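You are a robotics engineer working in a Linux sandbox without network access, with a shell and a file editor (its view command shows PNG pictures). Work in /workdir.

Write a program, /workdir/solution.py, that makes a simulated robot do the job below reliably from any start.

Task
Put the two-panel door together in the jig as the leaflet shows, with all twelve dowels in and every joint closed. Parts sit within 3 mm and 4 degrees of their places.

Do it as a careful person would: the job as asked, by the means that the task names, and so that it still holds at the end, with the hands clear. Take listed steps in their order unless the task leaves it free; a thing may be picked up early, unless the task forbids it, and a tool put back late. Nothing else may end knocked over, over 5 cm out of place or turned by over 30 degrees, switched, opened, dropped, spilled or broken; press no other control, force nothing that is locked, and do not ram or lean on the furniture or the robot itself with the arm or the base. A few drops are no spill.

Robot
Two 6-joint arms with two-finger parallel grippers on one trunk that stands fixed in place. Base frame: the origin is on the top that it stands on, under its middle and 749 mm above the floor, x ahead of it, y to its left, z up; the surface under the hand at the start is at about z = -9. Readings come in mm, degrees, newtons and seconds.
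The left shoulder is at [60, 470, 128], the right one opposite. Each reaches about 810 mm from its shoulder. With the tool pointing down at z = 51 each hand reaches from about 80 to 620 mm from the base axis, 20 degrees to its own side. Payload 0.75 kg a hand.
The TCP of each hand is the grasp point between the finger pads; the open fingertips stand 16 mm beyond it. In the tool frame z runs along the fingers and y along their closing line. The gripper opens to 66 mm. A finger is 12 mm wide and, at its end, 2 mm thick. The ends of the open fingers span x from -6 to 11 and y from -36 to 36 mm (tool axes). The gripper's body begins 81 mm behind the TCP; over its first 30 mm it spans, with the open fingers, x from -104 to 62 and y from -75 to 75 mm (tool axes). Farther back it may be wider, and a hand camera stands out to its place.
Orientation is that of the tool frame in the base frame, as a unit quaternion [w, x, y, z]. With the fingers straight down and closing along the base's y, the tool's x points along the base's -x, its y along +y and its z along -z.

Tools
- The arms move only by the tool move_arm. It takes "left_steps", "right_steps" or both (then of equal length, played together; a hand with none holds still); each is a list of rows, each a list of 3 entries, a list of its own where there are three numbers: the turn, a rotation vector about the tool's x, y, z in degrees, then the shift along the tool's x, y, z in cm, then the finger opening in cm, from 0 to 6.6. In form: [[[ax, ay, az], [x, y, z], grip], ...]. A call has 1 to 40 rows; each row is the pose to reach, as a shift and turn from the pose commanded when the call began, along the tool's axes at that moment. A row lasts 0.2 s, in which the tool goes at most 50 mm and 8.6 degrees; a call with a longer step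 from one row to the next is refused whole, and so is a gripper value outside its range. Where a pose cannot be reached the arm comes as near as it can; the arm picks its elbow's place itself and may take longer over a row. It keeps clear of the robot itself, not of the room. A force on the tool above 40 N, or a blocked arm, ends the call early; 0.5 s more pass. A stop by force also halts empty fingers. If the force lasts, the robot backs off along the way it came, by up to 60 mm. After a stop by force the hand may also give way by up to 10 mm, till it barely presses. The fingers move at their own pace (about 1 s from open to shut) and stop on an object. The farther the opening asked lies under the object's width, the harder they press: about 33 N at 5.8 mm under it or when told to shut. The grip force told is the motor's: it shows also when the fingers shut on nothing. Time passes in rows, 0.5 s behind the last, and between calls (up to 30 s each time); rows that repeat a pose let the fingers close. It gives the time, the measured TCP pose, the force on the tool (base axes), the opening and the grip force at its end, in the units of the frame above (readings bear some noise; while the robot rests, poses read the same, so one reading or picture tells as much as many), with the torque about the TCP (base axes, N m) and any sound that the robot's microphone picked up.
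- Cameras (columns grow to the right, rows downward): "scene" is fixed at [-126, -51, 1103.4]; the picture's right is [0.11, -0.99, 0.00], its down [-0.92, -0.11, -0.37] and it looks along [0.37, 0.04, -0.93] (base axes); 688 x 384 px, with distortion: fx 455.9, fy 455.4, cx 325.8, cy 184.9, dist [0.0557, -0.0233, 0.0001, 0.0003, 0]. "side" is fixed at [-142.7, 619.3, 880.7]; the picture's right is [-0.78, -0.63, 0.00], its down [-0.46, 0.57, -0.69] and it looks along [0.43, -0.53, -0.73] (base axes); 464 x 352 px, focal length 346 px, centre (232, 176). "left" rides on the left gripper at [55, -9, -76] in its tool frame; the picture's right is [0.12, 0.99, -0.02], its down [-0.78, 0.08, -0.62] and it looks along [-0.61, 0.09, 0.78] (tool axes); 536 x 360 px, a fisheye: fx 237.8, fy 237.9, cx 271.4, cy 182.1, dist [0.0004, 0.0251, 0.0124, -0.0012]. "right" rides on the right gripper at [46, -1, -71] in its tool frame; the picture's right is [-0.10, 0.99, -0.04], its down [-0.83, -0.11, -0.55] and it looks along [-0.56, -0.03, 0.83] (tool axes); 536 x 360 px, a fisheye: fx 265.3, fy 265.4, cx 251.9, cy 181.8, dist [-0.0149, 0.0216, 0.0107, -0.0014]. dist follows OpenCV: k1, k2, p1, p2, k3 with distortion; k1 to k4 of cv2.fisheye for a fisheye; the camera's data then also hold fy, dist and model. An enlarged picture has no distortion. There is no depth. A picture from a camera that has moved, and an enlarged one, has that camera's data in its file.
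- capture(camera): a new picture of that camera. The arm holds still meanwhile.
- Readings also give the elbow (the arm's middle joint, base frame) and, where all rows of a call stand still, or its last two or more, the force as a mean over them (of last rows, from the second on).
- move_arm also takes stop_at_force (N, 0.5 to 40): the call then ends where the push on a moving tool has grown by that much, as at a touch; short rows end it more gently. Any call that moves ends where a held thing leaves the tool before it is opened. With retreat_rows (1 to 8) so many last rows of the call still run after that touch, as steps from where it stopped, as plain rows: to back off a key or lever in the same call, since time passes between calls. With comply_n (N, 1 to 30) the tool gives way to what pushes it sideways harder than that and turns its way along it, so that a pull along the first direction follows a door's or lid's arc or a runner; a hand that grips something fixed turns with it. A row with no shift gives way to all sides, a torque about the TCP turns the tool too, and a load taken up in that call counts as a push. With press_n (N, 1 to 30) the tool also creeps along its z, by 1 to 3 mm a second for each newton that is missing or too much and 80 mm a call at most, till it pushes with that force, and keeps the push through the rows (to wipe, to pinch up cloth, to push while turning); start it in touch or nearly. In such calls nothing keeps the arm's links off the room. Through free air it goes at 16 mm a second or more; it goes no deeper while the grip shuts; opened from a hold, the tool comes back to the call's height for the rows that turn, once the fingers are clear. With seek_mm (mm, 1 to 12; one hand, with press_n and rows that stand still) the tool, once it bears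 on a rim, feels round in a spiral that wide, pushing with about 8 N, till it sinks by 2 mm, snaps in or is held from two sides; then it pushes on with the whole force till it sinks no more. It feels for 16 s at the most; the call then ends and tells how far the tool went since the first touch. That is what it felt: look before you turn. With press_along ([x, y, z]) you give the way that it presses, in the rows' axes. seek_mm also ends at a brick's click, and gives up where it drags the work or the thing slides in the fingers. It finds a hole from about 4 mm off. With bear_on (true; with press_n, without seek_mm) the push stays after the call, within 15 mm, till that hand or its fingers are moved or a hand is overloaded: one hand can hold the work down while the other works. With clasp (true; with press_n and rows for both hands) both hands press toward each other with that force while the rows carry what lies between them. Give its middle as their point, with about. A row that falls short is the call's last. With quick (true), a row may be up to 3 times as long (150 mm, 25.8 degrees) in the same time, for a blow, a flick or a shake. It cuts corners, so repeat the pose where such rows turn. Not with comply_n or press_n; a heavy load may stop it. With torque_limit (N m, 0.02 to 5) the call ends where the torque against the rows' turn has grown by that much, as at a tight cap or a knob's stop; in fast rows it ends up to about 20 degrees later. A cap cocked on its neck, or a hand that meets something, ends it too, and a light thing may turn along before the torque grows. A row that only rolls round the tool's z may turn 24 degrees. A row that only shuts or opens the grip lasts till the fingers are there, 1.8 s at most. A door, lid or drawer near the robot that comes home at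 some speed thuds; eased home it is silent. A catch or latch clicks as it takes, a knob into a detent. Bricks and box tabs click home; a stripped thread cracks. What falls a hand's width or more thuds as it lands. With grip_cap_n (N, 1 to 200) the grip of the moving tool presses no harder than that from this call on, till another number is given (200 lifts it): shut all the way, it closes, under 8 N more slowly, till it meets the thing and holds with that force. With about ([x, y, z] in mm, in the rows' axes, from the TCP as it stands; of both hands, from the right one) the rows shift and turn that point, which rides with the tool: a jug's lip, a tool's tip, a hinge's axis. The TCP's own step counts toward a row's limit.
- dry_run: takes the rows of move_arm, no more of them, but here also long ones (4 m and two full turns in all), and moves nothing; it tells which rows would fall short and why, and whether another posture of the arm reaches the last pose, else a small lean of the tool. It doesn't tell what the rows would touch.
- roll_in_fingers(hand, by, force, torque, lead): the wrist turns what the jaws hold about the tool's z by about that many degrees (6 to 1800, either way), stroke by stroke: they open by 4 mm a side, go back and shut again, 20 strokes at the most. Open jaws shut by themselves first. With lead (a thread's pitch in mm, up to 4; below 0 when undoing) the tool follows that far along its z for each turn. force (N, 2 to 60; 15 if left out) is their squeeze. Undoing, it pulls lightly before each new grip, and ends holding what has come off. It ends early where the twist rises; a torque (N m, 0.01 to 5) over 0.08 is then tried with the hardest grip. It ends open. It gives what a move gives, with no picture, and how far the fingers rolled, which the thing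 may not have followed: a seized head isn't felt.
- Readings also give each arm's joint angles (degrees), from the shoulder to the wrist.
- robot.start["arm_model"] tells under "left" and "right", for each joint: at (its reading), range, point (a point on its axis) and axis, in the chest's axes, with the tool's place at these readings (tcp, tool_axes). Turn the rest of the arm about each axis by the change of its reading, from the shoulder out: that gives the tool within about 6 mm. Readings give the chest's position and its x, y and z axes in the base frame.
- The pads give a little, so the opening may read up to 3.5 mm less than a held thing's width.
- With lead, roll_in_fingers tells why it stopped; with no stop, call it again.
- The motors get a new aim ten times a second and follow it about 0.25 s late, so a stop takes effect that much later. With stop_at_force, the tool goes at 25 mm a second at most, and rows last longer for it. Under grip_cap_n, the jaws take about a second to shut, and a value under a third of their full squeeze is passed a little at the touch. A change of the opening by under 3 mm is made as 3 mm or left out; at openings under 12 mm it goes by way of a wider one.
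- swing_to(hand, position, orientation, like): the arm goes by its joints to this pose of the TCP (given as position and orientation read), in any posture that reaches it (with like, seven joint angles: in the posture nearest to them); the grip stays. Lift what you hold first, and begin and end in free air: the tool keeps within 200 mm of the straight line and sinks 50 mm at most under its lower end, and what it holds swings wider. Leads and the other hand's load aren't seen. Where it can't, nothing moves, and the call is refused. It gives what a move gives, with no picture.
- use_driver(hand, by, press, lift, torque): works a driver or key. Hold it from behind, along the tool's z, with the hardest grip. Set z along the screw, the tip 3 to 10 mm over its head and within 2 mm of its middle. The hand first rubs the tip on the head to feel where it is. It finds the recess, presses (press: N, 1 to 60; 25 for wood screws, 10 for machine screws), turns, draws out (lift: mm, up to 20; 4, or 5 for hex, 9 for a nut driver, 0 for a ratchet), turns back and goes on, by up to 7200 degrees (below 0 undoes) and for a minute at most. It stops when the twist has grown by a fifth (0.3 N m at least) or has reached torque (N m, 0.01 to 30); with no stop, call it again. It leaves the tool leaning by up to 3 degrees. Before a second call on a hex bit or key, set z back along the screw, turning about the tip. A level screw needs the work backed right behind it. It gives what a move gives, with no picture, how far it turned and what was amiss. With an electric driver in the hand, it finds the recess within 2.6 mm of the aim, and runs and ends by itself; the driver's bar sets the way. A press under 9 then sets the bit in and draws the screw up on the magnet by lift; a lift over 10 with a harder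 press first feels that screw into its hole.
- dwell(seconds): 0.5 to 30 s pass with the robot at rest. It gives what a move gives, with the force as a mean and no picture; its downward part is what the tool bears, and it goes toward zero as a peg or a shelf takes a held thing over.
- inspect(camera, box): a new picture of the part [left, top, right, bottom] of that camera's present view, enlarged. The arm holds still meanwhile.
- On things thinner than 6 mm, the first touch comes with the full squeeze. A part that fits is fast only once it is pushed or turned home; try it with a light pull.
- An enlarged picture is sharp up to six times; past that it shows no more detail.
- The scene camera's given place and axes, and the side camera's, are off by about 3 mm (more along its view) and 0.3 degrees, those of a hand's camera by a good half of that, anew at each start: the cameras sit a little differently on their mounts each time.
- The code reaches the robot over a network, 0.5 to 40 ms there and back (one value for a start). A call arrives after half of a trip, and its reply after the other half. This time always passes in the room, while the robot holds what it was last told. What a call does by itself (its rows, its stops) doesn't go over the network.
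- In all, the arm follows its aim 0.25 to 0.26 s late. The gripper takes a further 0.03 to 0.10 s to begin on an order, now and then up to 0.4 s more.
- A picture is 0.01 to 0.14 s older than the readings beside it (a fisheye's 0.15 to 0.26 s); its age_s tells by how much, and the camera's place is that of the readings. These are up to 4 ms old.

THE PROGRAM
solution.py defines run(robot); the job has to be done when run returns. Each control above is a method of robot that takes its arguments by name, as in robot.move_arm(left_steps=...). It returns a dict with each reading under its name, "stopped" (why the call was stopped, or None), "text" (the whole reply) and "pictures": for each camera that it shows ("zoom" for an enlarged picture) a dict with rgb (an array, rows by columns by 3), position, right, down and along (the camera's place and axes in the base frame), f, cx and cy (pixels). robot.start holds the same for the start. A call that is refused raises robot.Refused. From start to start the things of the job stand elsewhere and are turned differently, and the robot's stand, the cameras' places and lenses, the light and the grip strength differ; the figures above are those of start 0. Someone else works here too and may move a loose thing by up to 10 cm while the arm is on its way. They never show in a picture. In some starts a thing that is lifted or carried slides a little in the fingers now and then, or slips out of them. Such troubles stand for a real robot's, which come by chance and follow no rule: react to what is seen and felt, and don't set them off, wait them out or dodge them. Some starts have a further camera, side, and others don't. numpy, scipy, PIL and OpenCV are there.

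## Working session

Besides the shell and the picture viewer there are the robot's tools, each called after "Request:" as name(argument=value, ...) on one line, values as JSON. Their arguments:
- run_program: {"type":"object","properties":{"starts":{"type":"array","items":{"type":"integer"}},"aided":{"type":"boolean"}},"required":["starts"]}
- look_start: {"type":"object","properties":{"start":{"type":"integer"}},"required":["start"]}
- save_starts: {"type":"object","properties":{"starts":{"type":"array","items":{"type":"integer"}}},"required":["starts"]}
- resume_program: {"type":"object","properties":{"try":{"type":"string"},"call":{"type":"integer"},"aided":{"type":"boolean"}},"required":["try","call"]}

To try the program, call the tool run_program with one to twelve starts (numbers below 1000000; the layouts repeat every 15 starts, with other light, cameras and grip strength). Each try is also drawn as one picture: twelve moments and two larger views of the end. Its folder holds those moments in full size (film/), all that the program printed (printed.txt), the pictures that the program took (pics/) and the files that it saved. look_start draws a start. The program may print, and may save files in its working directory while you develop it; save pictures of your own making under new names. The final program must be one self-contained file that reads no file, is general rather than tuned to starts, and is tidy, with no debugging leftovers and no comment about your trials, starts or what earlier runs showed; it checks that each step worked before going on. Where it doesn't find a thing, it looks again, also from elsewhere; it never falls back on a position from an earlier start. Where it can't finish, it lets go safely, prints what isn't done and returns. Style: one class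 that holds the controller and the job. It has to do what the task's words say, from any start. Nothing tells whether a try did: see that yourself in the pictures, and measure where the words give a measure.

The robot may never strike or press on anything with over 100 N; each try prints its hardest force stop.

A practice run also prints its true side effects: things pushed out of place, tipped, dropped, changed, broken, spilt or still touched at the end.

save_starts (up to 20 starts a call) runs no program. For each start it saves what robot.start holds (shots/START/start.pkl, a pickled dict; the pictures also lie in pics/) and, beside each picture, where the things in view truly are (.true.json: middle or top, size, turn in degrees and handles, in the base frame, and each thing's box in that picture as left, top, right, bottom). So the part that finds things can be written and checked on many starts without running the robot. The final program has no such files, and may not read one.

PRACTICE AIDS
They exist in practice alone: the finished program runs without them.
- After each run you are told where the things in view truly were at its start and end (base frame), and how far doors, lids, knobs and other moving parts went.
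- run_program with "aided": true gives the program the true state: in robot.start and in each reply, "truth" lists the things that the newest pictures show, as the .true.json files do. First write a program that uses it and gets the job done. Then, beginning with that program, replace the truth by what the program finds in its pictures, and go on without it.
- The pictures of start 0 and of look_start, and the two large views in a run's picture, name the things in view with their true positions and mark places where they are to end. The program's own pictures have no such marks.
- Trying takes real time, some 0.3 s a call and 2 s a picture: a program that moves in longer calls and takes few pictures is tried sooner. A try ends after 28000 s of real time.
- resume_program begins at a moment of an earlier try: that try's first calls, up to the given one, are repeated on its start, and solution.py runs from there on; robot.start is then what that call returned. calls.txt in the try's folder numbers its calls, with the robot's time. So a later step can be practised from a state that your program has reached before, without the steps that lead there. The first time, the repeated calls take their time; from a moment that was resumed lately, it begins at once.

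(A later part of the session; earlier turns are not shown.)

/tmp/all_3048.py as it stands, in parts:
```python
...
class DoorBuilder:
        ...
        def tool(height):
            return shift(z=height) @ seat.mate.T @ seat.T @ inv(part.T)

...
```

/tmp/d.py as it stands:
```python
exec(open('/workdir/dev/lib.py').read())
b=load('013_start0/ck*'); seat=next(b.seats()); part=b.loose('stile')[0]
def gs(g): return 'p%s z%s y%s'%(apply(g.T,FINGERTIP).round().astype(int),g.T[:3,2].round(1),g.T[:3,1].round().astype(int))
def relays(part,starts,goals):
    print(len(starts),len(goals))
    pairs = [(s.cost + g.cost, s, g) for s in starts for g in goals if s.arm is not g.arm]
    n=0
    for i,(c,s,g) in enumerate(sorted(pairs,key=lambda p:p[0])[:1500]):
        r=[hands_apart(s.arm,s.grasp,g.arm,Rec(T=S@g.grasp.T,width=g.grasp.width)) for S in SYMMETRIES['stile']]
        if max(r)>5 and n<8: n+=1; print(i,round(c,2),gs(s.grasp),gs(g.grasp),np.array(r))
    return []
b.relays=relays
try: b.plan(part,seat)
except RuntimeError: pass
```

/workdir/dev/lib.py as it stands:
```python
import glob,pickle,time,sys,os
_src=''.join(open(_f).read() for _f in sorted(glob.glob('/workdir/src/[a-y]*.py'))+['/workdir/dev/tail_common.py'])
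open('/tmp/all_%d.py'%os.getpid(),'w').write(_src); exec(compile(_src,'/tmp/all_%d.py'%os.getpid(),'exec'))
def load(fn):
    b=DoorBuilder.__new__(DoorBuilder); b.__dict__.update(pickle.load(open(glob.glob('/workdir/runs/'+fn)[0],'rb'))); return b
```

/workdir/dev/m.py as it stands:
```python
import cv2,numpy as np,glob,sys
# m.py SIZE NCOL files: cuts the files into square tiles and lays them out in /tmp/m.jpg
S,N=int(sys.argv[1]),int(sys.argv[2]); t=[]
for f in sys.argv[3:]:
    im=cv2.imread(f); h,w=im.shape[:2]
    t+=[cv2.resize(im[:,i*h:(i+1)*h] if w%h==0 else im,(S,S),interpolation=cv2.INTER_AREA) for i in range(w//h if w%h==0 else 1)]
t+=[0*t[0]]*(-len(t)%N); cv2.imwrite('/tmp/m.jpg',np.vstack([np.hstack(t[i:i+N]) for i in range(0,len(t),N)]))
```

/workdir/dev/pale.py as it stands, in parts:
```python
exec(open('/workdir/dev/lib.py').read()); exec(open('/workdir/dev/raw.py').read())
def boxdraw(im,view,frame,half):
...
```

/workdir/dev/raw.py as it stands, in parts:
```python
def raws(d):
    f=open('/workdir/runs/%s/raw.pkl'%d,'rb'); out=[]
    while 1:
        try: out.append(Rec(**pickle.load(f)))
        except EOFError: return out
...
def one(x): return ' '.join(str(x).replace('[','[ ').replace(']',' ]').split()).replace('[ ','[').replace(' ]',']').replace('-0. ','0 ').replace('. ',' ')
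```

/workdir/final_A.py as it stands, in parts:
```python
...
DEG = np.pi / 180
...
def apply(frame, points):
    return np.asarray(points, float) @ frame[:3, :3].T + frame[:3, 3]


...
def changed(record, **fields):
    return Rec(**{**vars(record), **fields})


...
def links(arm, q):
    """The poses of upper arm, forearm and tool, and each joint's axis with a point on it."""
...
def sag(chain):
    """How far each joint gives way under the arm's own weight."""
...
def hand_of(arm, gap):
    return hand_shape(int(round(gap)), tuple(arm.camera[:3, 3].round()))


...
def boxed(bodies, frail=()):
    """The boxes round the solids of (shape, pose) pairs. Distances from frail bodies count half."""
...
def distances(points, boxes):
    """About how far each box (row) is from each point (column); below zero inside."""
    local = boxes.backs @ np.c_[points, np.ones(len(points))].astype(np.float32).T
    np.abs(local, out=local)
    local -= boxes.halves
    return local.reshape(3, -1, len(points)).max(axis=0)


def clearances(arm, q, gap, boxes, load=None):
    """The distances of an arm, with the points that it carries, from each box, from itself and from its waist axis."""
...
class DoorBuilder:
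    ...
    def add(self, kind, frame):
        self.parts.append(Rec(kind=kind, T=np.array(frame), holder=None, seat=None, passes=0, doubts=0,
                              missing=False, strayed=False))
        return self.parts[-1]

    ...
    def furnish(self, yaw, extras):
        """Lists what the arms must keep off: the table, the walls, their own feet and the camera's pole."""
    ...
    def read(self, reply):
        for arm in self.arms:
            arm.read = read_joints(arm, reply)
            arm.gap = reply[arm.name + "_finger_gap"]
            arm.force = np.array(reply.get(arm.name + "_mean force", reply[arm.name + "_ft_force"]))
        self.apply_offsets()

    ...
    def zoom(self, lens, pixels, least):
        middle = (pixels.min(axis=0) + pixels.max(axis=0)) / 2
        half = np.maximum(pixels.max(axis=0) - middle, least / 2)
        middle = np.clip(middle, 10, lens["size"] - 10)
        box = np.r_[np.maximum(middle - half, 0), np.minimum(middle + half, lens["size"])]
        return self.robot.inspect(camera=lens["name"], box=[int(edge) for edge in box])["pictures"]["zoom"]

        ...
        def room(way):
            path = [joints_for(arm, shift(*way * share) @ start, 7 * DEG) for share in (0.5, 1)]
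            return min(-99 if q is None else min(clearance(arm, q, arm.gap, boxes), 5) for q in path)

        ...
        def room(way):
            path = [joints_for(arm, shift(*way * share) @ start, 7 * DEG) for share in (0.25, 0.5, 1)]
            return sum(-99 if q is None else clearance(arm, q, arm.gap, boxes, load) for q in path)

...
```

Request:
run_program(starts=[1005,1006,1007,1008,1009,1010,1011,1012,1013])

```text
start 1005: the program ran to its end; ended at 7943 s after 2422 calls; force stops 0; side effects: none; picture: runs/070_start1005/film.png
truly, at the start (base frame, mm): door stile middle [368.0, -67.0, -1.0], turned -94.0 degrees; door stile middle [250.0, 0.0, 0.0], turned -94.0 degrees; single-grooved rail middle [347.0, 327.0, 5.0], turned 88.0 degrees; twin-grooved rail middle [324.0, 249.0, 5.0], turned 86.0 degrees; single-grooved rail middle [357.0, 397.0, 5.0], turned -89.0 degrees; door panel middle [354.0, -377.0, 84.0], turned -94.0 degrees; door panel middle [414.0, -381.0, 84.0], turned -94.0 degrees; fluted dowel middle [223.0, -297.0, 12.0], turned -94.0 degrees; fluted dowel middle [221.0, -325.0, 12.0], turned -94.0 degrees; fluted dowel middle [219.0, -353.0, 12.0], turned -94.0 degrees; fluted dowel middle [217.0, -381.0, 12.0], turned -94.0 degrees; fluted dowel middle [215.0, -409.0, 12.0], turned -94.0 degrees; fluted dowel middle [213.0, -436.0, 12.0], turned -94.0 degrees; fluted dowel middle [255.0, -299.0, 12.0], turned -94.0 degrees; fluted dowel middle [253.0, -327.0, 12.0], turned -94.0 degrees; fluted dowel middle [251.0, -355.0, 12.0], turned -94.0 degrees
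truly, at the end (base frame, mm): door stile middle [314.0, -27.0, 225.0], turned -94.0 degrees; door stile middle [314.0, -27.0, 18.0], turned -94.0 degrees; single-grooved rail middle [326.0, 139.0, 122.0], turned -94.0 degrees; twin-grooved rail middle [314.0, -27.0, 122.0], turned -95.0 degrees; single-grooved rail middle [302.0, -194.0, 122.0], turned 84.0 degrees; door panel middle [308.0, -110.0, 121.0], turned 86.0 degrees; door panel middle [320.0, 57.0, 121.0], turned -94.0 degrees
Setback: the stile has shifted in the fingers.
Setback: a rail is not where it was.
Setback: a dowel is not where it was.
Setback: a dowel is not where it was.
Setback: the dowel cannot be found.
Setback: the dowel cannot be found.
Setback: the dowel cannot be found.
Setback: the dowel cannot be found.
One look is left out: the left arm was stopped: out of reach.
Setback: the left arm was stopped: out of reach.
Setback: the dowel cannot be found.
Setback: the dowel cannot be found.
One look is left out: the left arm was stopped: out of reach.
One look is left out: the left arm was stopped: out of reach.
One look is left out: the left arm was stopped: out of reach.
Setback: the left arm was stopped: out of reach.
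Setback: the dowel cannot be found.
Setback: the dowel cannot be found.
Giving up: the rail does not get home.
Not done: twin (step 8), rail (step 9), rail (step 10), dowel (step 16), stile (step 19)

start 1006: the program ran to its end; ended at 4841 s after 1562 calls; force stops 0; side effects: none; picture: runs/070_start1006/film.png
truly, at the start (base frame, mm): door stile middle [377.0, 22.0, 8.0], turned -98.0 degrees; door stile middle [199.0, 49.0, 8.0], turned -95.0 degrees; single-grooved rail middle [321.0, 267.0, 13.0], turned -103.0 degrees; twin-grooved rail middle [316.0, 354.0, 13.0], turned -92.0 degrees; single-grooved rail middle [334.0, 436.0, 13.0], turned -111.0 degrees; door panel middle [331.0, -344.0, 93.0], turned -95.0 degrees; door panel middle [396.0, -349.0, 93.0], turned -95.0 degrees; fluted dowel middle [201.0, -262.0, 21.0], turned -95.0 degrees; fluted dowel middle [199.0, -290.0, 21.0], turned -95.0 degrees; fluted dowel middle [197.0, -318.0, 21.0], turned -95.0 degrees; fluted dowel middle [194.0, -346.0, 21.0], turned -95.0 degrees; fluted dowel middle [192.0, -374.0, 21.0], turned -95.0 degrees; fluted dowel middle [190.0, -402.0, 21.0], turned -95.0 degrees; fluted dowel middle [233.0, -265.0, 21.0], turned -95.0 degrees; fluted dowel middle [231.0, -293.0, 21.0], turned -95.0 degrees; fluted dowel middle [228.0, -321.0, 21.0], turned -95.0 degrees
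truly, at the end (base frame, mm): door stile middle [295.0, 6.0, 27.0], turned -95.0 degrees; door stile middle [294.0, 6.0, 235.0], turned -95.0 degrees; single-grooved rail middle [309.0, 173.0, 131.0], turned -94.0 degrees; twin-grooved rail middle [295.0, 6.0, 131.0], turned -95.0 degrees; single-grooved rail middle [280.0, -161.0, 131.0], turned 85.0 degrees; door panel middle [288.0, -77.0, 130.0], turned -95.0 degrees; door panel middle [302.0, 90.0, 130.0], turned -95.0 degrees; fluted dowel middle [295.0, 15.0, 48.0], turned -141.0 degrees; fluted dowel middle [294.0, -3.0, 47.0], turned 94.0 degrees; fluted dowel middle [295.0, 16.0, 212.0], turned -8.0 degrees; fluted dowel middle [294.0, -3.0, 212.0], turned 38.0 degrees; fluted dowel middle [309.0, 183.0, 212.0], turned 63.0 degrees
Setback: the stile has slipped out of the left hand.
The door is together.

start 1007: the program ran to its end; ended at 4419 s after 1395 calls; force stops 0; side effects: none; picture: runs/070_start1007/film.png
truly, at the start (base frame, mm): door stile middle [428.0, -43.0, -2.0], turned -73.0 degrees; door stile middle [217.0, -56.0, -1.0], turned -94.0 degrees; single-grooved rail middle [334.0, 239.0, 4.0], turned -80.0 degrees; twin-grooved rail middle [303.0, 310.0, 4.0], turned -89.0 degrees; single-grooved rail middle [298.0, 395.0, 4.0], turned -73.0 degrees; door panel middle [375.0, -372.0, 87.0], turned -90.0 degrees; door panel middle [443.0, -372.0, 87.0], turned -90.0 degrees; fluted dowel middle [245.0, -300.0, 12.0], turned -90.0 degrees; fluted dowel middle [245.0, -329.0, 12.0], turned -90.0 degrees; fluted dowel middle [245.0, -358.0, 12.0], turned -90.0 degrees; fluted dowel middle [245.0, -387.0, 12.0], turned -90.0 degrees; fluted dowel middle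 [246.0, -415.0, 12.0], turned -90.0 degrees; fluted dowel middle [246.0, -444.0, 12.0], turned -90.0 degrees; fluted dowel middle [278.0, -300.0, 12.0], turned -90.0 degrees; fluted dowel middle [278.0, -329.0, 12.0], turned -90.0 degrees; fluted dowel middle [278.0, -358.0, 12.0], turned -90.0 degrees
truly, at the end (base frame, mm): door stile middle [316.0, -27.0, 233.0], turned -90.0 degrees; door stile middle [316.0, -27.0, 19.0], turned -90.0 degrees; single-grooved rail middle [316.0, 146.0, 126.0], turned -89.0 degrees; twin-grooved rail middle [316.0, -27.0, 126.0], turned -91.0 degrees; single-grooved rail middle [317.0, -200.0, 126.0], turned 91.0 degrees; door panel middle [316.0, -114.0, 125.0], turned -90.0 degrees; door panel middle [316.0, 59.0, 125.0], turned -90.0 degrees; fluted dowel middle [316.0, -18.0, 39.0], turned -136.0 degrees; fluted dowel middle [316.0, -37.0, 39.0], turned -107.0 degrees; fluted dowel middle [315.0, 155.0, 39.0], turned 14.0 degrees; fluted dowel middle [316.0, 136.0, 40.0], turned 45.0 degrees; fluted dowel middle [316.0, -190.0, 39.0], turned -78.0 degrees; fluted dowel middle [316.0, -210.0, 39.0], turned 14.0 degrees; fluted dowel middle [316.0, -17.0, 209.0], turned -151.0 degrees; fluted dowel middle [316.0, -37.0, 209.0], turned -80.0 degrees; fluted dowel middle [316.0, 155.0, 209.0], turned 132.0 degrees
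The door is together.

start 1008: the program ran to its end; ended at 5230 s after 1591 calls; force stops 0; side effects: none; picture: runs/070_start1008/film.png
truly, at the start (base frame, mm): door stile middle [378.0, 1.0, 6.0], turned -92.0 degrees; door stile middle [205.0, -15.0, 6.0], turned -91.0 degrees; single-grooved rail middle [316.0, 354.0, 11.0], turned 78.0 degrees; twin-grooved rail middle [305.0, 274.0, 11.0], turned 78.0 degrees; single-grooved rail middle [301.0, 415.0, 11.0], turned -101.0 degrees; door panel middle [337.0, -340.0, 95.0], turned -93.0 degrees; door panel middle [400.0, -343.0, 95.0], turned -93.0 degrees; fluted dowel middle [205.0, -260.0, 19.0], turned -93.0 degrees; fluted dowel middle [204.0, -290.0, 19.0], turned -93.0 degrees; fluted dowel middle [203.0, -319.0, 19.0], turned -93.0 degrees; fluted dowel middle [201.0, -349.0, 19.0], turned -93.0 degrees; fluted dowel middle [200.0, -378.0, 19.0], turned -93.0 degrees; fluted dowel middle [199.0, -408.0, 19.0], turned -93.0 degrees; fluted dowel middle [239.0, -262.0, 19.0], turned -93.0 degrees; fluted dowel middle [237.0, -291.0, 19.0], turned -93.0 degrees; fluted dowel middle [236.0, -321.0, 19.0], turned -93.0 degrees
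truly, at the end (base frame, mm): door stile middle [288.0, 8.0, 244.0], turned -93.0 degrees; door stile middle [289.0, 8.0, 25.0], turned -93.0 degrees; single-grooved rail middle [281.0, -168.0, 134.0], turned 87.0 degrees; twin-grooved rail middle [289.0, 8.0, 134.0], turned 88.0 degrees; single-grooved rail middle [297.0, 184.0, 134.0], turned -94.0 degrees; door panel middle [285.0, -79.0, 133.0], turned -92.0 degrees; door panel middle [293.0, 97.0, 133.0], turned -92.0 degrees; fluted dowel middle [289.0, 18.0, 47.0], turned -110.0 degrees; fluted dowel middle [289.0, 18.0, 219.0], turned 9.0 degrees; fluted dowel middle [288.0, -2.0, 219.0], turned 72.0 degrees
The door is together.

start 1009: the program ran to its end; ended at 4709 s after 1447 calls; force stops 0; side effects: pd panel1 was dropped, not set down; picture: runs/070_start1009/film.png
truly, at the start (base frame, mm): door stile middle [407.0, 44.0, 6.0], turned -105.0 degrees; door stile middle [174.0, -4.0, 7.0], turned -94.0 degrees; single-grooved rail middle [295.0, 379.0, 12.0], turned 83.0 degrees; twin-grooved rail middle [308.0, 313.0, 12.0], turned 84.0 degrees; single-grooved rail middle [317.0, 442.0, 12.0], turned -101.0 degrees; door panel middle [331.0, -323.0, 94.0], turned -93.0 degrees; door panel middle [393.0, -326.0, 94.0], turned -93.0 degrees; fluted dowel middle [200.0, -243.0, 20.0], turned -93.0 degrees; fluted dowel middle [199.0, -272.0, 20.0], turned -93.0 degrees; fluted dowel middle [197.0, -301.0, 20.0], turned -93.0 degrees; fluted dowel middle [195.0, -330.0, 20.0], turned -93.0 degrees; fluted dowel middle [194.0, -358.0, 20.0], turned -93.0 degrees; fluted dowel middle [192.0, -387.0, 20.0], turned -93.0 degrees; fluted dowel middle [233.0, -245.0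, 20.0], turned -93.0 degrees; fluted dowel middle [231.0, -274.0, 20.0], turned -93.0 degrees; fluted dowel middle [230.0, -302.0, 20.0], turned -93.0 degrees
truly, at the end (base frame, mm): door stile middle [407.0, 44.0, 6.0], turned -105.0 degrees; door stile middle [287.0, 25.0, 26.0], turned -93.0 degrees; single-grooved rail middle [277.0, -147.0, 133.0], turned 86.0 degrees; twin-grooved rail middle [286.0, 25.0, 133.0], turned -93.0 degrees; single-grooved rail middle [296.0, 196.0, 133.0], turned -92.0 degrees; door panel middle [331.0, -323.0, 94.0], turned -93.0 degrees; door panel middle [104.0, 225.0, 0.0], turned -130.0 degrees; fluted dowel middle [287.0, 35.0, 47.0], turned -168.0 degrees; fluted dowel middle [286.0, 16.0, 48.0], turned 51.0 degrees; fluted dowel middle [297.0, 207.0, 50.0], turned 43.0 degrees; fluted dowel middle [233.0, -245.0, 20.0], turned -93.0 degrees; fluted dowel middle [231.0, -274.0, 20.0], turned -93.0 degrees; fluted dowel middle [230.0, -302.0, 20.0], turned -93.0 degrees; fluted dowel middle [228.0, -331.0, 20.0], turned -93.0 degrees; fluted dowel middle [226.0, -360.0, 20.0], turned -93.0 degrees; fluted dowel middle [225.0, -389.0, 20.0], turned -93.0 degrees
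Setback: a rail is not where it was.
Setback: the panel has slipped out of the left hand.
One look is left out: the right arm has no free way.
One look is left out: the left arm was stopped: out of reach.
Setback: the panel cannot be found.
Setback: a twin is not where it was.
Setback: a twin is not where it was.
Setback: a rail is not where it was.
Setback: no hand can get at the panel.
Setback: no hand can get at the panel.
Setback: no hand can get at the panel.
Setback: no hand can get at the panel.
Setback: no hand can get at the panel.
Setback: no hand can get at the panel.
Setback: no hand can get at the panel.
Setback: no hand can get at the panel.
Setback: no hand can get at the panel.
Setback: no hand can get at the panel.
Setback: no hand can get at the panel.
Giving up: the panel does not get home.
Not done: panel (step 11), panel (step 12), dowel (step 13), dowel (step 14), dowel (step 15), dowel (step 16), dowel (step 17), dowel (step 18), stile (step 19)

start 1010: the program ran to its end; ended at 2117 s after 801 calls; force stops 0; side effects: none; picture: runs/070_start1010/film.png
truly, at the start (base frame, mm): door stile middle [386.0, -18.0, 5.0], turned -86.0 degrees; door stile middle [132.0, 24.0, 2.0], turned -99.0 degrees; single-grooved rail middle [319.0, 291.0, 10.0], turned -93.0 degrees; twin-grooved rail middle [321.0, 355.0, 10.0], turned -88.0 degrees; single-grooved rail middle [330.0, 441.0, 10.0], turned -105.0 degrees; door panel middle [321.0, -341.0, 91.0], turned -95.0 degrees; door panel middle [387.0, -346.0, 91.0], turned -95.0 degrees; fluted dowel middle [192.0, -259.0, 17.0], turned -95.0 degrees; fluted dowel middle [190.0, -287.0, 17.0], turned -95.0 degrees; fluted dowel middle [187.0, -316.0, 17.0], turned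 -95.0 degrees; fluted dowel middle [185.0, -344.0, 17.0], turned -95.0 degrees; fluted dowel middle [183.0, -372.0, 17.0], turned -95.0 degrees; fluted dowel middle [180.0, -400.0, 17.0], turned -95.0 degrees; fluted dowel middle [224.0, -262.0, 17.0], turned -95.0 degrees; fluted dowel middle [222.0, -290.0, 17.0], turned -95.0 degrees; fluted dowel middle [219.0, -318.0, 17.0], turned -95.0 degrees
truly, at the end (base frame, mm): door stile middle [285.0, 8.0, 23.0], turned -95.0 degrees; door stile middle [132.0, 24.0, 2.0], turned -99.0 degrees; single-grooved rail middle [319.0, 291.0, 10.0], turned -93.0 degrees; twin-grooved rail middle [321.0, 355.0, 10.0], turned -88.0 degrees; single-grooved rail middle [330.0, 441.0, 10.0], turned -105.0 degrees; door panel middle [321.0, -341.0, 91.0], turned -95.0 degrees; door panel middle [387.0, -346.0, 91.0], turned -95.0 degrees; fluted dowel middle [286.0, 17.0, 44.0], turned -112.0 degrees; fluted dowel middle [284.0, -2.0, 44.0], turned 69.0 degrees; fluted dowel middle [300.0, 186.0, 44.0], turned 38.0 degrees; fluted dowel middle [298.0, 167.0, 44.0], turned 35.0 degrees; fluted dowel middle [272.0, -152.0, 44.0], turned -170.0 degrees; fluted dowel middle [180.0, -400.0, 17.0], turned -95.0 degrees; fluted dowel middle [224.0, -262.0, 17.0], turned -95.0 degrees; fluted dowel middle [222.0, -290.0, 17.0], turned -95.0 degrees; fluted dowel middle [219.0, -318.0, 17.0], turned -95.0 degrees
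Setback: the stile has slipped out of the right hand.
Setback: the right arm was stopped: out of reach.
Setback: the right arm was stopped: out of reach.
Setback: the right arm was stopped: out of reach.
Setback: the right arm was stopped: out of reach.
Setback: the right arm was stopped: out of reach.
Setback: the right arm was stopped: out of reach.
Setback: the right arm was stopped: out of reach.
Setback: the right arm was stopped: out of reach.
Setback: the right arm was stopped: out of reach.
Setback: the right arm was stopped: out of reach.
Setback: the right arm was stopped: out of reach.
Giving up: the dowel does not get home.
Not done: dowel (step 7), twin (step 8), rail (step 9), rail (step 10), panel (step 11), panel (step 12), dowel (step 13), dowel (step 14), dowel (step 15), dowel (step 16), dowel (step 17), dowel (step 18), stile (step 19)

start 1011: the program ran to its end; ended at 4934 s after 1527 calls; force stops 0; side effects: none; picture: runs/070_start1011/film.png
truly, at the start (base frame, mm): door stile middle [406.0, 9.0, 0.0], turned -84.0 degrees; door stile middle [225.0, -40.0, 0.0], turned -96.0 degrees; single-grooved rail middle [316.0, 399.0, 5.0], turned 101.0 degrees; twin-grooved rail middle [319.0, 264.0, 5.0], turned -93.0 degrees; single-grooved rail middle [308.0, 328.0, 5.0], turned 92.0 degrees; door panel middle [375.0, -379.0, 89.0], turned -90.0 degrees; door panel middle [443.0, -379.0, 89.0], turned -90.0 degrees; fluted dowel middle [240.0, -305.0, 13.0], turned -90.0 degrees; fluted dowel middle [240.0, -335.0, 13.0], turned -90.0 degrees; fluted dowel middle [240.0, -364.0, 13.0], turned -90.0 degrees; fluted dowel middle [240.0, -393.0, 13.0], turned -90.0 degrees; fluted dowel middle [273.0, -305.0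, 13.0], turned -90.0 degrees; fluted dowel middle [273.0, -335.0, 13.0], turned -90.0 degrees; door leaflet middle [620.0, 276.0, 132.0], turned -86.0 degrees
truly, at the end (base frame, mm): door stile middle [311.0, -33.0, 236.0], turned -90.0 degrees; door stile middle [311.0, -33.0, 19.0], turned -90.0 degrees; single-grooved rail middle [311.0, -208.0, 128.0], turned 91.0 degrees; twin-grooved rail middle [311.0, -33.0, 128.0], turned -91.0 degrees; single-grooved rail middle [311.0, 142.0, 128.0], turned -90.0 degrees; door panel middle [311.0, -120.0, 127.0], turned 90.0 degrees; door panel middle [311.0, 54.0, 127.0], turned -90.0 degrees
The door is together.

start 1012: the program ran to its end; ended at 4526 s after 1375 calls; force stops 0; side effects: none; picture: runs/070_start1012/film.png
truly, at the start (base frame, mm): door stile middle [423.0, -42.0, 7.0], turned -78.0 degrees; door stile middle [233.0, 10.0, 8.0], turned -89.0 degrees; single-grooved rail middle [324.0, 247.0, 13.0], turned -87.0 degrees; twin-grooved rail middle [325.0, 312.0, 13.0], turned -93.0 degrees; single-grooved rail middle [331.0, 396.0, 13.0], turned -103.0 degrees; door panel middle [352.0, -393.0, 93.0], turned -94.0 degrees; door panel middle [412.0, -396.0, 93.0], turned -94.0 degrees; fluted dowel middle [221.0, -313.0, 20.0], turned -94.0 degrees; fluted dowel middle [219.0, -342.0, 20.0], turned -94.0 degrees; fluted dowel middle [218.0, -370.0, 20.0], turned -94.0 degrees; fluted dowel middle [216.0, -398.0, 20.0], turned -94.0 degrees; fluted dowel middle [214.0, -426.0, 20.0], turned -94.0 degrees; fluted dowel middle [212.0, -454.0, 20.0], turned -94.0 degrees; fluted dowel middle [253.0, -316.0, 20.0], turned -94.0 degrees; fluted dowel middle [251.0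, -344.0, 20.0], turned -94.0 degrees; fluted dowel middle [249.0, -372.0, 20.0], turned -94.0 degrees
truly, at the end (base frame, mm): door stile middle [310.0, -43.0, 234.0], turned -94.0 degrees; door stile middle [310.0, -44.0, 26.0], turned 86.0 degrees; single-grooved rail middle [321.0, 124.0, 130.0], turned -94.0 degrees; twin-grooved rail middle [310.0, -43.0, 130.0], turned -93.0 degrees; single-grooved rail middle [299.0, -211.0, 130.0], turned 87.0 degrees; door panel middle [304.0, -127.0, 129.0], turned -94.0 degrees; door panel middle [315.0, 40.0, 129.0], turned -94.0 degrees; fluted dowel middle [310.0, -34.0, 46.0], turned -109.0 degrees; fluted dowel middle [309.0, -53.0, 46.0], turned -109.0 degrees; fluted dowel middle [321.0, 133.0, 47.0], turned 72.0 degrees; fluted dowel middle [320.0, 115.0, 46.0], turned 71.0 degrees; fluted dowel middle [310.0, -34.0, 212.0], turned -113.0 degrees; fluted dowel middle [309.0, -53.0, 211.0], turned 9.0 degrees; fluted dowel middle [321.0, 133.0, 211.0], turned 26.0 degrees; fluted dowel middle [320.0, 115.0, 211.0], turned 53.0 degrees; fluted dowel middle [300.0, -202.0, 211.0], turned -83.0 degrees
Setback: the stile has slipped out of the left hand.
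The door is together.

start 1013: the program ran to its end; ended at 4438 s after 1405 calls; force stops 0; side effects: none; picture: runs/070_start1013/film.png
truly, at the start (base frame, mm): door stile middle [401.0, 5.0, 3.0], turned -93.0 degrees; door stile middle [203.0, -44.0, 3.0], turned -88.0 degrees; single-grooved rail middle [297.0, 332.0, 8.0], turned 82.0 degrees; twin-grooved rail middle [299.0, 244.0, 8.0], turned 89.0 degrees; single-grooved rail middle [309.0, 395.0, 8.0], turned -94.0 degrees; door panel middle [383.0, -370.0, 91.0], turned -89.0 degrees; door panel middle [445.0, -369.0, 91.0], turned -89.0 degrees; fluted dowel middle [247.0, -300.0, 16.0], turned -89.0 degrees; fluted dowel middle [247.0, -329.0, 16.0], turned -89.0 degrees; fluted dowel middle [248.0, -358.0, 16.0], turned -89.0 degrees; fluted dowel middle [248.0, -386.0, 16.0], turned -89.0 degrees; fluted dowel middle [249.0, -415.0, 16.0], turned -89.0 degrees; fluted dowel middle [249.0, -444.0, 16.0], turned -89.0 degrees; fluted dowel middle [280.0, -299.0, 16.0], turned -89.0 degrees; fluted dowel middle [280.0, -328.0, 16.0], turned -89.0 degrees; fluted dowel middle [280.0, -357.0, 16.0], turned -89.0 degrees
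truly, at the end (base frame, mm): door stile middle [314.0, -26.0, 22.0], turned -89.0 degrees; door stile middle [314.0, -26.0, 236.0], turned -89.0 degrees; single-grooved rail middle [311.0, 147.0, 129.0], turned -89.0 degrees; twin-grooved rail middle [314.0, -26.0, 129.0], turned -89.0 degrees; single-grooved rail middle [317.0, -199.0, 129.0], turned 92.0 degrees; door panel middle [315.0, -113.0, 128.0], turned -89.0 degrees; door panel middle [313.0, 60.0, 128.0], turned -89.0 degrees; fluted dowel middle [314.0, -16.0, 43.0], turned -135.0 degrees; fluted dowel middle [314.0, -35.0, 43.0], turned 13.0 degrees; fluted dowel middle [311.0, 157.0, 43.0], turned 15.0 degrees; fluted dowel middle [312.0, 137.0, 43.0], turned 43.0 degrees; fluted dowel middle [317.0, -189.0, 43.0], turned -44.0 degrees; fluted dowel middle [317.0, -208.0, 43.0], turned 12.0 degrees; fluted dowel middle [314.0, -16.0, 213.0], turned -134.0 degrees; fluted dowel middle [314.0, -36.0, 213.0], turned -75.0 degrees; fluted dowel middle [311.0, 156.0, 213.0], turned 132.0 degrees
The door is together.
```

```bash
cd /workdir; ls runs/070_start1010 | head; ls runs/070_start1010/pics | head -8; ls runs/070_start1010/pics | wc -l; sed -n '1,3p;640,642p' runs/070_start1010/calls.txt | cut -c1-400; cat runs/070_start1010/pics/$(ls runs/070_start1010/pics | grep json | sed -n 12p)
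```

```text
calls.txt
film
film.png
pics
printed.txt
solution.py
000_left.json
000_left.png
000_right.json
000_right.png
000_scene.json
000_scene.png
000_side.json
000_side.png
506
1 0.8 s swing_to
2 1.7 s swing_to
3 6.9 s move_arm
640 1921.0 s move_arm
641 1921.0 s inspect
642 1929.2 s move_arm
{"position": [296.0, -34.6, 191.6], "right": [0.0904, 0.9071, -0.4111], "down": [0.8941, 0.1079, 0.4347], "along": [0.4388, -0.4069, -0.8013], "f": 234.7, "cx": 255.8, "cy": 327.1, "age_s": 0.177}
```

```bash
cd /workdir && cat > dev/pj.py <<'E'
import json,glob,sys
# pj.py RUN FROM TO : camera places of the program's pictures
fs=sorted(glob.glob('/workdir/runs/%s/pics/*.json'%sys.argv[1]),key=lambda f:int(f.split('/')[-1].split('_')[0]))
for f in fs:
    n=int(f.split('/')[-1].split('_')[0])
    if int(sys.argv[2])<=n<=int(sys.argv[3]):
        d=json.load(open(f)); print(n,'S' if d['position'][2]>900 else ([round(x) for x in d['position']],[round(x,1) for x in d['along']]),end='; ')
print()
E
ls runs/070_start1010/pics | sort -n | tail -3; python3 dev/pj.py 070_start1010 70 260 | cut -c1-2500; awk '{printf "%s:%d%s ", $1,$2,substr($4,1,1)}' runs/070_start1010/calls.txt | tr ' ' '\n' | sed -n '575,680p' | tr '\n' ' '; grep -l "out of reach" runs/0[456]*/printed.txt | tr '\n' ' '; grep -h "out of reach" runs/0[456]*/printed.txt | sort | uniq | head -8 | cut -c1-330
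```

```text
859_zoom.png
861_zoom.json
861_zoom.png
78 S; 79 S; 80 S; 81 S; 82 S; 83 S; 88 S; 89 S; 90 S; 91 S; 92 S; 93 S; 94 S; 100 ([272, -204, 207], [0.5, 0.8, -0.4]); 103 ([272, 171, 202], [0.7, -0.6, -0.4]); 104 S; 108 ([524, -105, 162], [-0.7, 0.1, -0.7]); 110 ([186, -25, 119], [1.0, -0.1, -0.0]); 117 ([369, 88, 100], [0.0, -0.9, -0.4]); 128 ([166, 96, 259], [0.5, -0.8, -0.4]); 129 ([278, -131, 277], [-0.4, 0.9, -0.4]); 130 S; 141 ([270, -85, 128], [0.1, 0.8, -0.7]); 146 ([157, 173, 94], [1.0, -0.1, 0.0]); 150 ([440, 142, 194], [-0.8, -0.4, -0.5]); 151 S; 157 ([270, -84, 109], [0.1, 0.8, -0.7]); 160 ([154, 170, 94], [1.0, -0.1, 0.0]); 164 ([410, 95, 280], [-0.1, -0.3, -0.9]); 165 S; 174 ([268, -98, 135], [0.1, 0.7, -0.7]); 176 ([398, 205, 122], [-0.7, 0.3, -0.6]); 181 ([114, 89, 93], [0.4, -0.9, 0.2]); 184 ([177, -302, 153], [0.0, 0.6, -0.8]); 193 ([251, -17, 166], [0.3, 0.5, -0.8]); 195 ([280, 292, 167], [0.2, -1.0, -0.1]); 200 ([84, 119, 96], [0.9, -0.3, 0.2]); 207 ([253, -14, 147], [0.3, 0.5, -0.8]); 208 ([84, 119, 96], [0.9, -0.3, 0.2]); 212 ([284, 243, 244], [-0.3, -0.8, -0.4]); 225 ([251, -16, 161], [0.3, 0.5, -0.8]); 228 ([89, 118, 97], [0.8, -0.6, 0.3]); 232 ([269, 180, 183], [0.0, -0.4, -0.9]); 235 ([154, -221, 144], [0.3, -0.6, -0.7]); 246 ([270, -65, 152], [0.0, 0.8, -0.6]); 248 ([266, 161, 185], [0.0, -0.4, -0.9]); 252 ([93, 92, 139], [0.9, -0.1, -0.3]); 260 ([271, -64, 134], [0.1, 0.8, -0.6]); 
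575:1716m 576:1716i 577:1726m 578:1734m 579:1739m 580:1739i 581:1748m 582:1752m 583:1752i 584:1756m 585:1765m 586:1769m 587:1769i 588:1771m 589:1774m 590:1775m 591:1777m 592:1779m 593:1788m 594:1790m 595:1790i 596:1792m 597:1801m 598:1810m 599:1810s 600:1810i 601:1819m 602:1824m 603:1824i 604:1827m 605:1829m 606:1833m 607:1835m 608:1837m 609:1839m 610:1842m 611:1845m 612:1848m 613:1851m 614:1854m 615:1857m 616:1860m 617:1864m 618:1864m 619:1865m 620:1867m 621:1867i 622:1868i 623:1877m 624:1879m 625:1879i 626:1883m 627:1891m 628:1898m 629:1907m 630:1907i 631:1908m 632:1910m 633:1913m 634:1914m 635:1915m 636:1916m 637:1917m 638:1918m 639:1919m 640:1921m 641:1921i 642:1929m 643:1929i 644:1938m 645:1947m 646:1948m 647:1948i 648:1952m 649:1962m 650:1970m 651:1979m 652:1984m 653:1984i 654:1986m 655:1988m 656:1991m 657:1991i 658:1991i 659:1991i 660:1991i 661:1991i 662:1991i 663:1991i 664:1993m 665:1993i 666:1995m 667:1997m 668:2000m 669:2000i 670:2000i 671:2000i 672:2000i 673:2000i 674:2000i 675:2000i 676:2002m 677:2002i 678:2004m 679:2005m 680:2008m runs/041_start101/printed.txt runs/041_start109/printed.txt runs/041_start111/printed.txt runs/041_start112/printed.txt runs/042_start125/printed.txt runs/055_start163/printed.txt runs/060_start163/printed.txt runs/065_start170/printed.txt    #1374 right hand out of reach, approached as far as the arm can: row 32 (row 32: the arm can't take that pose from this posture; short by 14.0 mm and 5.0 degrees)
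   #195 right hand out of reach, approached as far as the arm can: row 29 (row 29: the arm would meet the robot's body; short by 13.0 mm and 2.0 degrees)
   #209 right hand out of reach, approached as far as the arm can: row 1 (row 1: the arm would meet the robot's body; short by 15.0 mm and 1.0 degrees)
   #265 left hand out of reach, approached as far as the arm can: row 11 (row 11: the arm would meet the other arm; short by 20.0 mm and 4.0 degrees)
   #266 left hand out of reach, approached as far as the arm can: row 1 (row 1: the arm would meet the other arm; short by 8.0 mm and 5.0 degrees)
   #333 left hand out of reach, approached as far as the arm can: row 39 (row 39: the arm would meet the robot's body; short by 11.0 mm and 4.0 degrees)
   #380 right hand out of reach, approached as far as the arm can: row 3 (row 3: the arm can't take that pose from this posture; short by 8.0 mm and 2.0 degrees)
   #424 left hand out of reach, approached as far as the arm can: row 2 (row 2: the arm is stretched; short by 6.0 mm and 0.0 degrees)
```

View /workdir/runs/070_start1010/film.png

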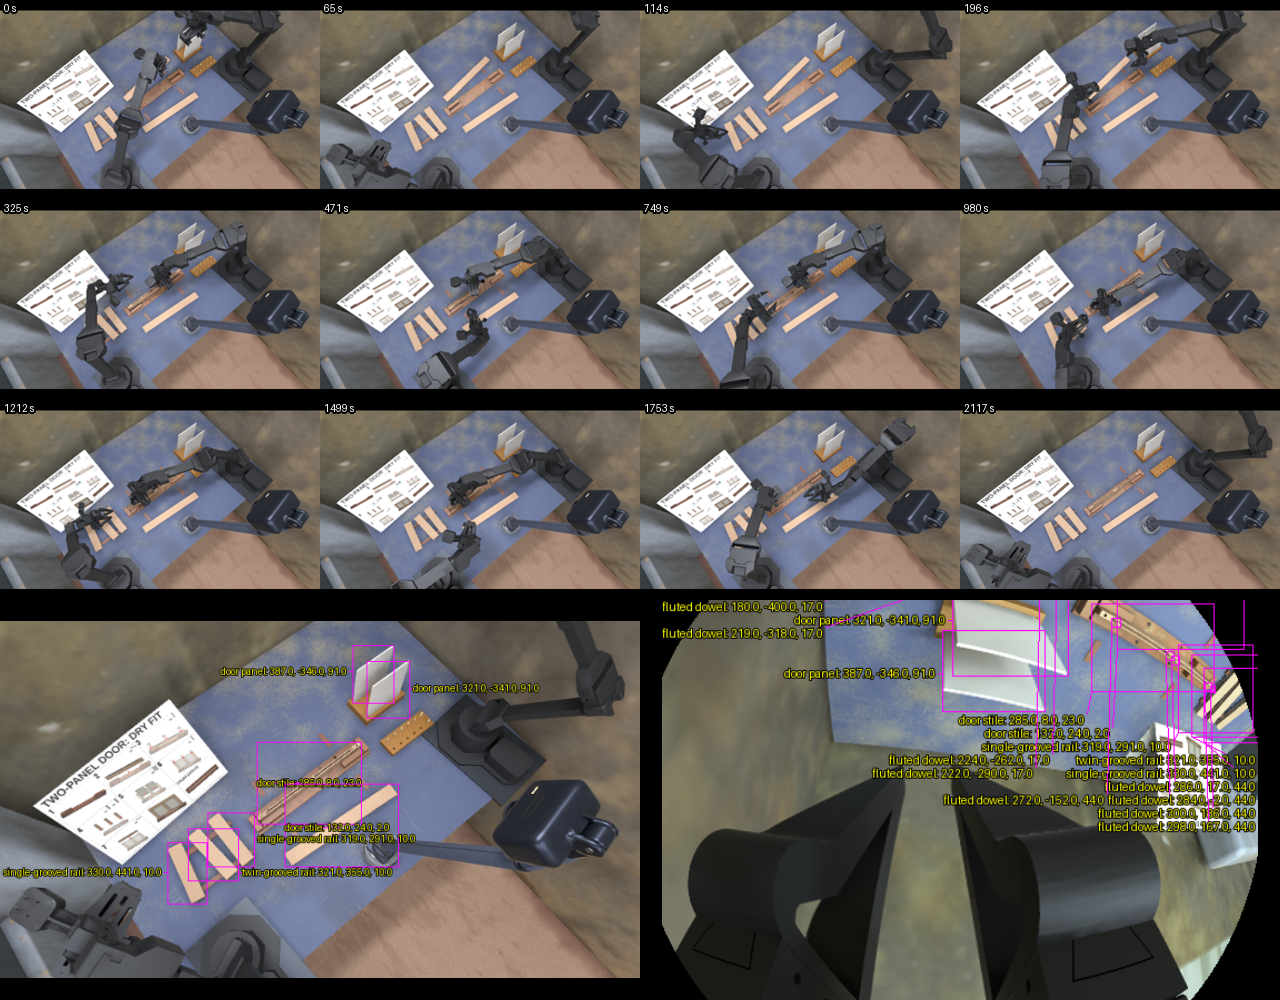

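```bash
cd /workdir && python3 dev/pj.py 070_start1010 695 800 | sed 's/[0-9]* S; //g'; cat > /tmp/t.py <<'E'
exec(open('/workdir/dev/lib.py').read())
import re
def raws(run):
    f=open('/workdir/runs/%s/raw.pkl'%run,'rb'); out=[]
    while True:
        try: out.append(pickle.load(f))
        except Exception: return out
for p in sorted(glob.glob('/workdir/runs/0[3456]*/printed.txt')):
    ev=re.findall(r'#(\d+) (\w+) hand out of reach.*?\(row (\d+): ([^;]*); short by ([\d.]+)',open(p).read())
    run=p.split('/')[-2]; cks=sorted(glob.glob('/workdir/runs/%s/ck_*.pkl'%run))
    if not ev or not cks or not os.path.exists('/workdir/runs/%s/raw.pkl'%run): continue
    b=load(run+'/'+os.path.basename(cks[0])); R={r['n']:r for r in raws(run)}
    for n,name,row,why,mm in ev:
        r=R.get(int(n))
        if not r or 'aims' not in r: print(run,n,why,'?'); continue
        arm=getattr(b,name); k=min(int(row)-1,len(r['aims'])-1); a=r['aims'][k]; nom=changed(arm,base=arm.nominal.base)
        c=lambda q,bs: clearances(nom,q,r['gap'],boxed(bs))[:-2].min()
        print(run[:3],run[9:],n,name[0],r['by'][1],row,len(r['aims']),why[8:30],mm,one((a/DEG).round()),one(links(nom,a).tool[:3,3].round()),'waist %.0f foot %.0f pole %.0f self %.0f | at rest %.0f'%(c(a,b.waists),c(a,b.room[-2:]),c(a,b.room[1:4]),clearances(nom,a,r['gap'],boxed(b.waists))[-2],c(r['r'],b.waists)))
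E
python3 /tmp/t.py 2>&1 | cut -c1-200
```

```text
702 ([237, -188, 172], [0.3, 0.5, -0.8]); 704 ([456, 33, 174], [-0.9, -0.4, -0.2]); 709 ([152, 29, 96], [0.4, -0.9, 0.2]); 715 ([182, -398, 168], [0.1, 0.0, -1.0]); 727 ([178, -401, 166], [0.1, 0.1, -1.0]); 739 ([182, -403, 165], [0.0, 0.1, -1.0]); 762 ([183, -411, 166], [0.1, 0.1, -1.0]); 774 ([182, -409, 165], [0.0, 0.1, -1.0]); 786 ([175, -412, 166], [0.1, 0.1, -1.0]); 
041_start101 265 the arm would meet the other arm ?
041_start101 266 the arm would meet the other arm ?
Traceback (most recent call last):
  File "/tmp/t.py", line 18, in <module>
    print(run[:3],run[9:],n,name[0],r['by'][1],row,len(r['aims']),why[8:30],mm,one((a/DEG).round()),one(links(nom,a).tool[:3,3].round()),'waist %.0f foot %.0f pole %.0f self %.0f | at rest %.0f'%(c(a,
                                                                               ^^^
NameError: name 'one' is not defined. Did you mean: 'None'?
```

```bash
cd /workdir && sed -i "1s#\$#; exec(open('/workdir/dev/raw.py').read())#" /tmp/t.py && cp /tmp/t.py dev/stops.py && python3 dev/stops.py 2>&1 | cut -c1-200
```

```text
041_start101 265 the arm would meet the other arm ?
041_start101 266 the arm would meet the other arm ?
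Traceback (most recent call last):
  File "/workdir/dev/stops.py", line 18, in <module>
    print(run[:3],run[9:],n,name[0],r['by'][1],row,len(r['aims']),why[8:30],mm,one((a/DEG).round()),one(links(nom,a).tool[:3,3].round()),'waist %.0f foot %.0f pole %.0f self %.0f | at rest %.0f'%(c(a,
                                                                                                                                                                                                        
AttributeError: 'DoorBuilder' object has no attribute 'waists'
```

```bash
cd /workdir && sed -i 's/; R={r/; b.furnish(0,[]); R={r/' dev/stops.py && python3 dev/stops.py 2>&1 | cut -c1-200
```

```text
041_start101 265 the arm would meet the other arm ?
041_start101 266 the arm would meet the other arm ?
041 109 380 r go 3 65 can't take that pose f 8.0 [65 46 46 19 47 -30.] [308 175 142.] waist 81 foot 179 pole 116 self 76 | at rest 124
041_start111 333 the arm would meet the robot's body ?
041_start112 1374 the arm can't take that pose from this posture ?
042 125 467 r glide 5 9 would meet the robot's 6.0 [0 -13 150 22 66 23.] [189 -402 40.] waist 13 foot 9 pole 283 self 59 | at rest 13
042 125 472 r glide 4 9 would meet the robot's 6.0 [0 -12 149 22 68 23.] [190 -402 44.] waist 15 foot 12 pole 283 self 56 | at rest 14
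042 125 477 r glide 4 9 would meet the robot's 6.0 [0 -13 149 22 68 23.] [189 -401 44.] waist 14 foot 11 pole 283 self 56 | at rest 13
042 125 481 r glide 3 10 would meet the robot's 5.0 [1 -14 148 21 69 25.] [188 -401 51.] waist 14 foot 16 pole 283 self 54 | at rest 13
055 163 195 r follow 29 243 would meet the robot's 13.0 [64 14 89 79 87 -15.] [72 -3 296.] waist 155 foot 268 pole 17 self 57 | at rest 138
055 163 209 r follow 1 207 would meet the robot's 15.0 [110 20 33 78 58 -147.] [-268 -55 610.] waist 143 foot 273 pole 29 self 65 | at rest 138
060_start163 424 the arm is stretched ?
065 170 594 r follow 6 9 would meet the robot's 5.0 [0 -12 149 21 66 24.] [189 -403 38.] waist 13 foot 8 pole 283 self 59 | at rest 14
065 170 606 r follow 5 9 would meet the robot's 7.0 [1 -12 149 21 66 24.] [190 -401 40.] waist 15 foot 10 pole 282 self 59 | at rest 13
065 170 620 r follow 3 9 would meet the robot's 4.0 [2 -16 149 21 69 -153.] [187 -398 54.] waist 11 foot 17 pole 283 self 49 | at rest 10
```

```bash
cd /workdir && cat > /tmp/t.py <<'E'
exec(open('/workdir/dev/lib.py').read()); exec(open('/workdir/dev/raw.py').read())
def raws(run):
    f=open('/workdir/runs/%s/raw.pkl'%run,'rb'); out=[]
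    while True:
        try: out.append(pickle.load(f))
        except Exception: return out
out=[]
for p in sorted(glob.glob('/workdir/runs/0[456][235]*/raw.pkl')):
    run=p.split('/')[-2]; cks=sorted(glob.glob('/workdir/runs/%s/ck_*.pkl'%run))
    if not cks: continue
    b=load(run+'/'+os.path.basename(cks[0])); b.furnish(0,[]); W=boxed(b.waists); F=boxed(b.room[-2:])
    for r in raws(run):
        if 'aims' not in r: continue
        arm=getattr(b,r['arm']); a=r['aims'][-1] if not r['stop'] else r['r']-sag(links(arm.nominal,r['r'])); h=hand_of(arm,r['gap']); P=apply(links(arm.nominal,a).tool,h.points); d=distances(P,W).min(0)-h.pads
        if d.min()<30:
            i=d.argmin(); Q=P-arm.shoulder; low=Q[:,2]<30; j=np.argmin(np.hypot(*Q[:,:2].T)+1000*~low); f=distances(P,F).min(0)
            out.append((round(d.min()),run[:3]+run[9:],r['stop'] or '',one(Q[j].round()),round(np.hypot(*Q[j,:2])),'foot',round(f.min()),one(Q[f.argmin()].round()),one((a/DEG).round())))
seen_=set()
for o in sorted(out):
    if o[:3] not in seen_: seen_.add(o[:3]); print(*o)
E
python3 /tmp/t.py | head -30
```

```text
4 062163  [85 -54 -10.] 101 foot 30 [82 -132 -114.] [-40 3 163 -112 49 73.]
6 062163  [87 -56 -9.] 104 foot 32 [85 -134 -114.] [-40 3 163 -111 49 73.]
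7 062163 stopped in row 15 (left hand): the force on the tool passed its limit at 40 N (the readings are from after the stop); the commanded pose is now the measured one [85 -76 12.] 114 foot 60 [93 -162 -86.] [-43 -4 160 -117 46 65.]
8 062163  [86 -74 25.] 114 foot 50 [86 -147 -58.] [-38 -14 161 -100 51 53.]
8 063163  [86 -84 3.] 120 foot 56 [84 -158 -104.] [-48 1 159 -113 43 66.]
10 055163  [63 -97 29.] 116 foot 124 [70 -198 16.] [-27 -50 153 -52 64 -3.]
10 065170  [88 0 22.] 88 foot 43 [116 64 -65.] [2 -21 146 20 77 -150.]
11 065170 out of reach [89 1 -1.] 89 foot 20 [120 64 -88.] [2 -17 148 21 71 -152.]
12 042121  [90 33 -13.] 96 foot 15 [117 90 -96.] [21 -19 149 14 58 44.]
12 042125  [90 -3 -2.] 90 foot 22 [117 64 -86.] [0 -16 148 21 71 25.]
12 053154  [103 12 27.] 103 foot 50 [130 73 -58.] [16 -27 145 12 70 43.]
12 065169  [90 20 29.] 92 foot 48 [128 73 -60.] [17 -26 145 12 70 44.]
12 065170  [90 -1 22.] 90 foot 46 [118 65 -62.] [1 -20 145 20 77 28.]
13 042119  [121 16 4.] 122 foot 28 [129 47 -80.] [25 -15 146 -8 62 -25.]
13 042121  [104 -5 26.] 104 foot 50 [126 59 -58.] [10 -26 145 13 73 37.]
13 042125  [91 -2 -0.] 91 foot 23 [117 65 -85.] [1 -16 147 21 72 26.]
13 053151  [91 28 -17.] 96 foot 16 [117 86 -92.] [18 -19 150 16 58 39.]
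13 065170  [91 -1 19.] 91 foot 43 [117 65 -65.] [1 -19 146 20 77 28.]
14 042119  [116 54 9.] 128 foot 53 [149 51 -55.] [25 -22 141 -7 73 -27.]
14 042121  [92 3 -13.] 92 foot 14 [116 62 -94.] [11 -19 150 13 61 34.]
14 042125  [92 -4 -2.] 92 foot 23 [117 65 -85.] [0 -15 148 21 72 24.]
14 042125 out of reach [92 -3 -13.] 92 foot 14 [115 67 -94.] [0 -14 149 21 68 24.]
14 053151  [104 -5 27.] 104 foot 50 [126 59 -58.] [11 -26 145 12 73 36.]
14 053154  [105 15 27.] 106 foot 50 [137 80 -58.] [18 -27 145 11 69 45.]
14 065170  [92 -2 -1.] 92 foot 23 [118 65 -85.] [1 -16 147 21 72 26.]
14 065170 out of reach [92 -2 -12.] 92 foot 15 [115 68 -93.] [1 -14 148 21 68 25.]
15 042119  [123 18 16.] 124 foot 39 [141 45 -73.] [26 -18 145 -8 64 -26.]
15 042121  [131 9 27.] 131 foot 57 [137 91 -51.] [20 -27 143 12 70 48.]
15 042125  [93 67 26.] 115 foot 21 [123 73 -87.] [41 -10 141 -5 75 -11.]
15 042125 out of reach [93 -4 -11.] 93 foot 15 [116 65 -93.] [0 -14 148 21 69 24.]Exception ignored on flushing sys.stdout:
BrokenPipeError: [Errno 32] Broken pipe
```

```bash
cd /workdir && cat > dev/ps.py <<'E'
import json,glob,sys,itertools
fs=sorted(glob.glob('/workdir/runs/%s/pics/*zoom.json'%sys.argv[1]),key=lambda f:int(f.split('/')[-1].split('_')[0]))
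r=[(int(f.split('/')[-1].split('_')[0]),json.load(open(f))['position'][2]>900) for f in fs]
print([(g[0][0],len(g)) for g in (list(g) for k,g in itertools.groupby(r,lambda x:x[1]) if k)])
E
python3 dev/ps.py 070_start1005 | cut -c1-300; python3 dev/ps.py 070_start1009
```

```text
[(6, 4), (1487, 7), (1579, 7), (1611, 7), (1630, 7), (1655, 7), (1680, 15), (1701, 1), (1710, 1), (1718, 2), (1723, 1), (1730, 2), (1734, 1), (1741, 1), (1749, 17), (1769, 1), (1777, 1), (1786, 2), (1790, 1), (1800, 2), (1810, 1), (1813, 1), (1818, 1), (1827, 3), (1841, 16), (1860, 1), (1869, 1), (1
[(7, 4), (697, 7), (729, 7), (758, 7), (792, 7), (827, 7), (860, 7), (894, 7), (987, 6), (996, 13), (1021, 1), (1033, 2), (1053, 2), (1063, 1), (1069, 1), (1088, 1), (1102, 2), (1110, 14), (1131, 1), (1149, 1), (1163, 2), (1171, 1), (1184, 2), (1202, 1), (1221, 2), (1229, 1), (1251, 7), (1266, 13), (1288, 1), (1312, 1), (1329, 1), (1347, 1), (1386, 13), (1406, 1), (1427, 91)]
```

```bash
cd /workdir && cat > dev/pv.sh <<'E'
#!/bin/bash
# pv.sh RUN FROM TO SIZE NCOL : montage of the program's pictures
cd /workdir; f=""; for i in $(seq $2 $3); do p=runs/$1/pics/$(printf %03d $i)_zoom.png; [ -f $p ] && f="$f $p" && echo -n "$i "; done; python3 dev/m.py $4 $5 $f
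E
chmod +x dev/pv.sh; dev/pv.sh 070_start1005 1420 1579 260 7
```

```text
1420 1421 1431 1436 1439 1444 1450 1456 1466 1468 1471 1476 1479 1483 1487 1488 1489 1490 1491 1492 1493 1494 1496 1504 1505 1509 1512 1514 1517 1519 1523 1526 1560 1563 1568 1571 1574 1577 1579 
```

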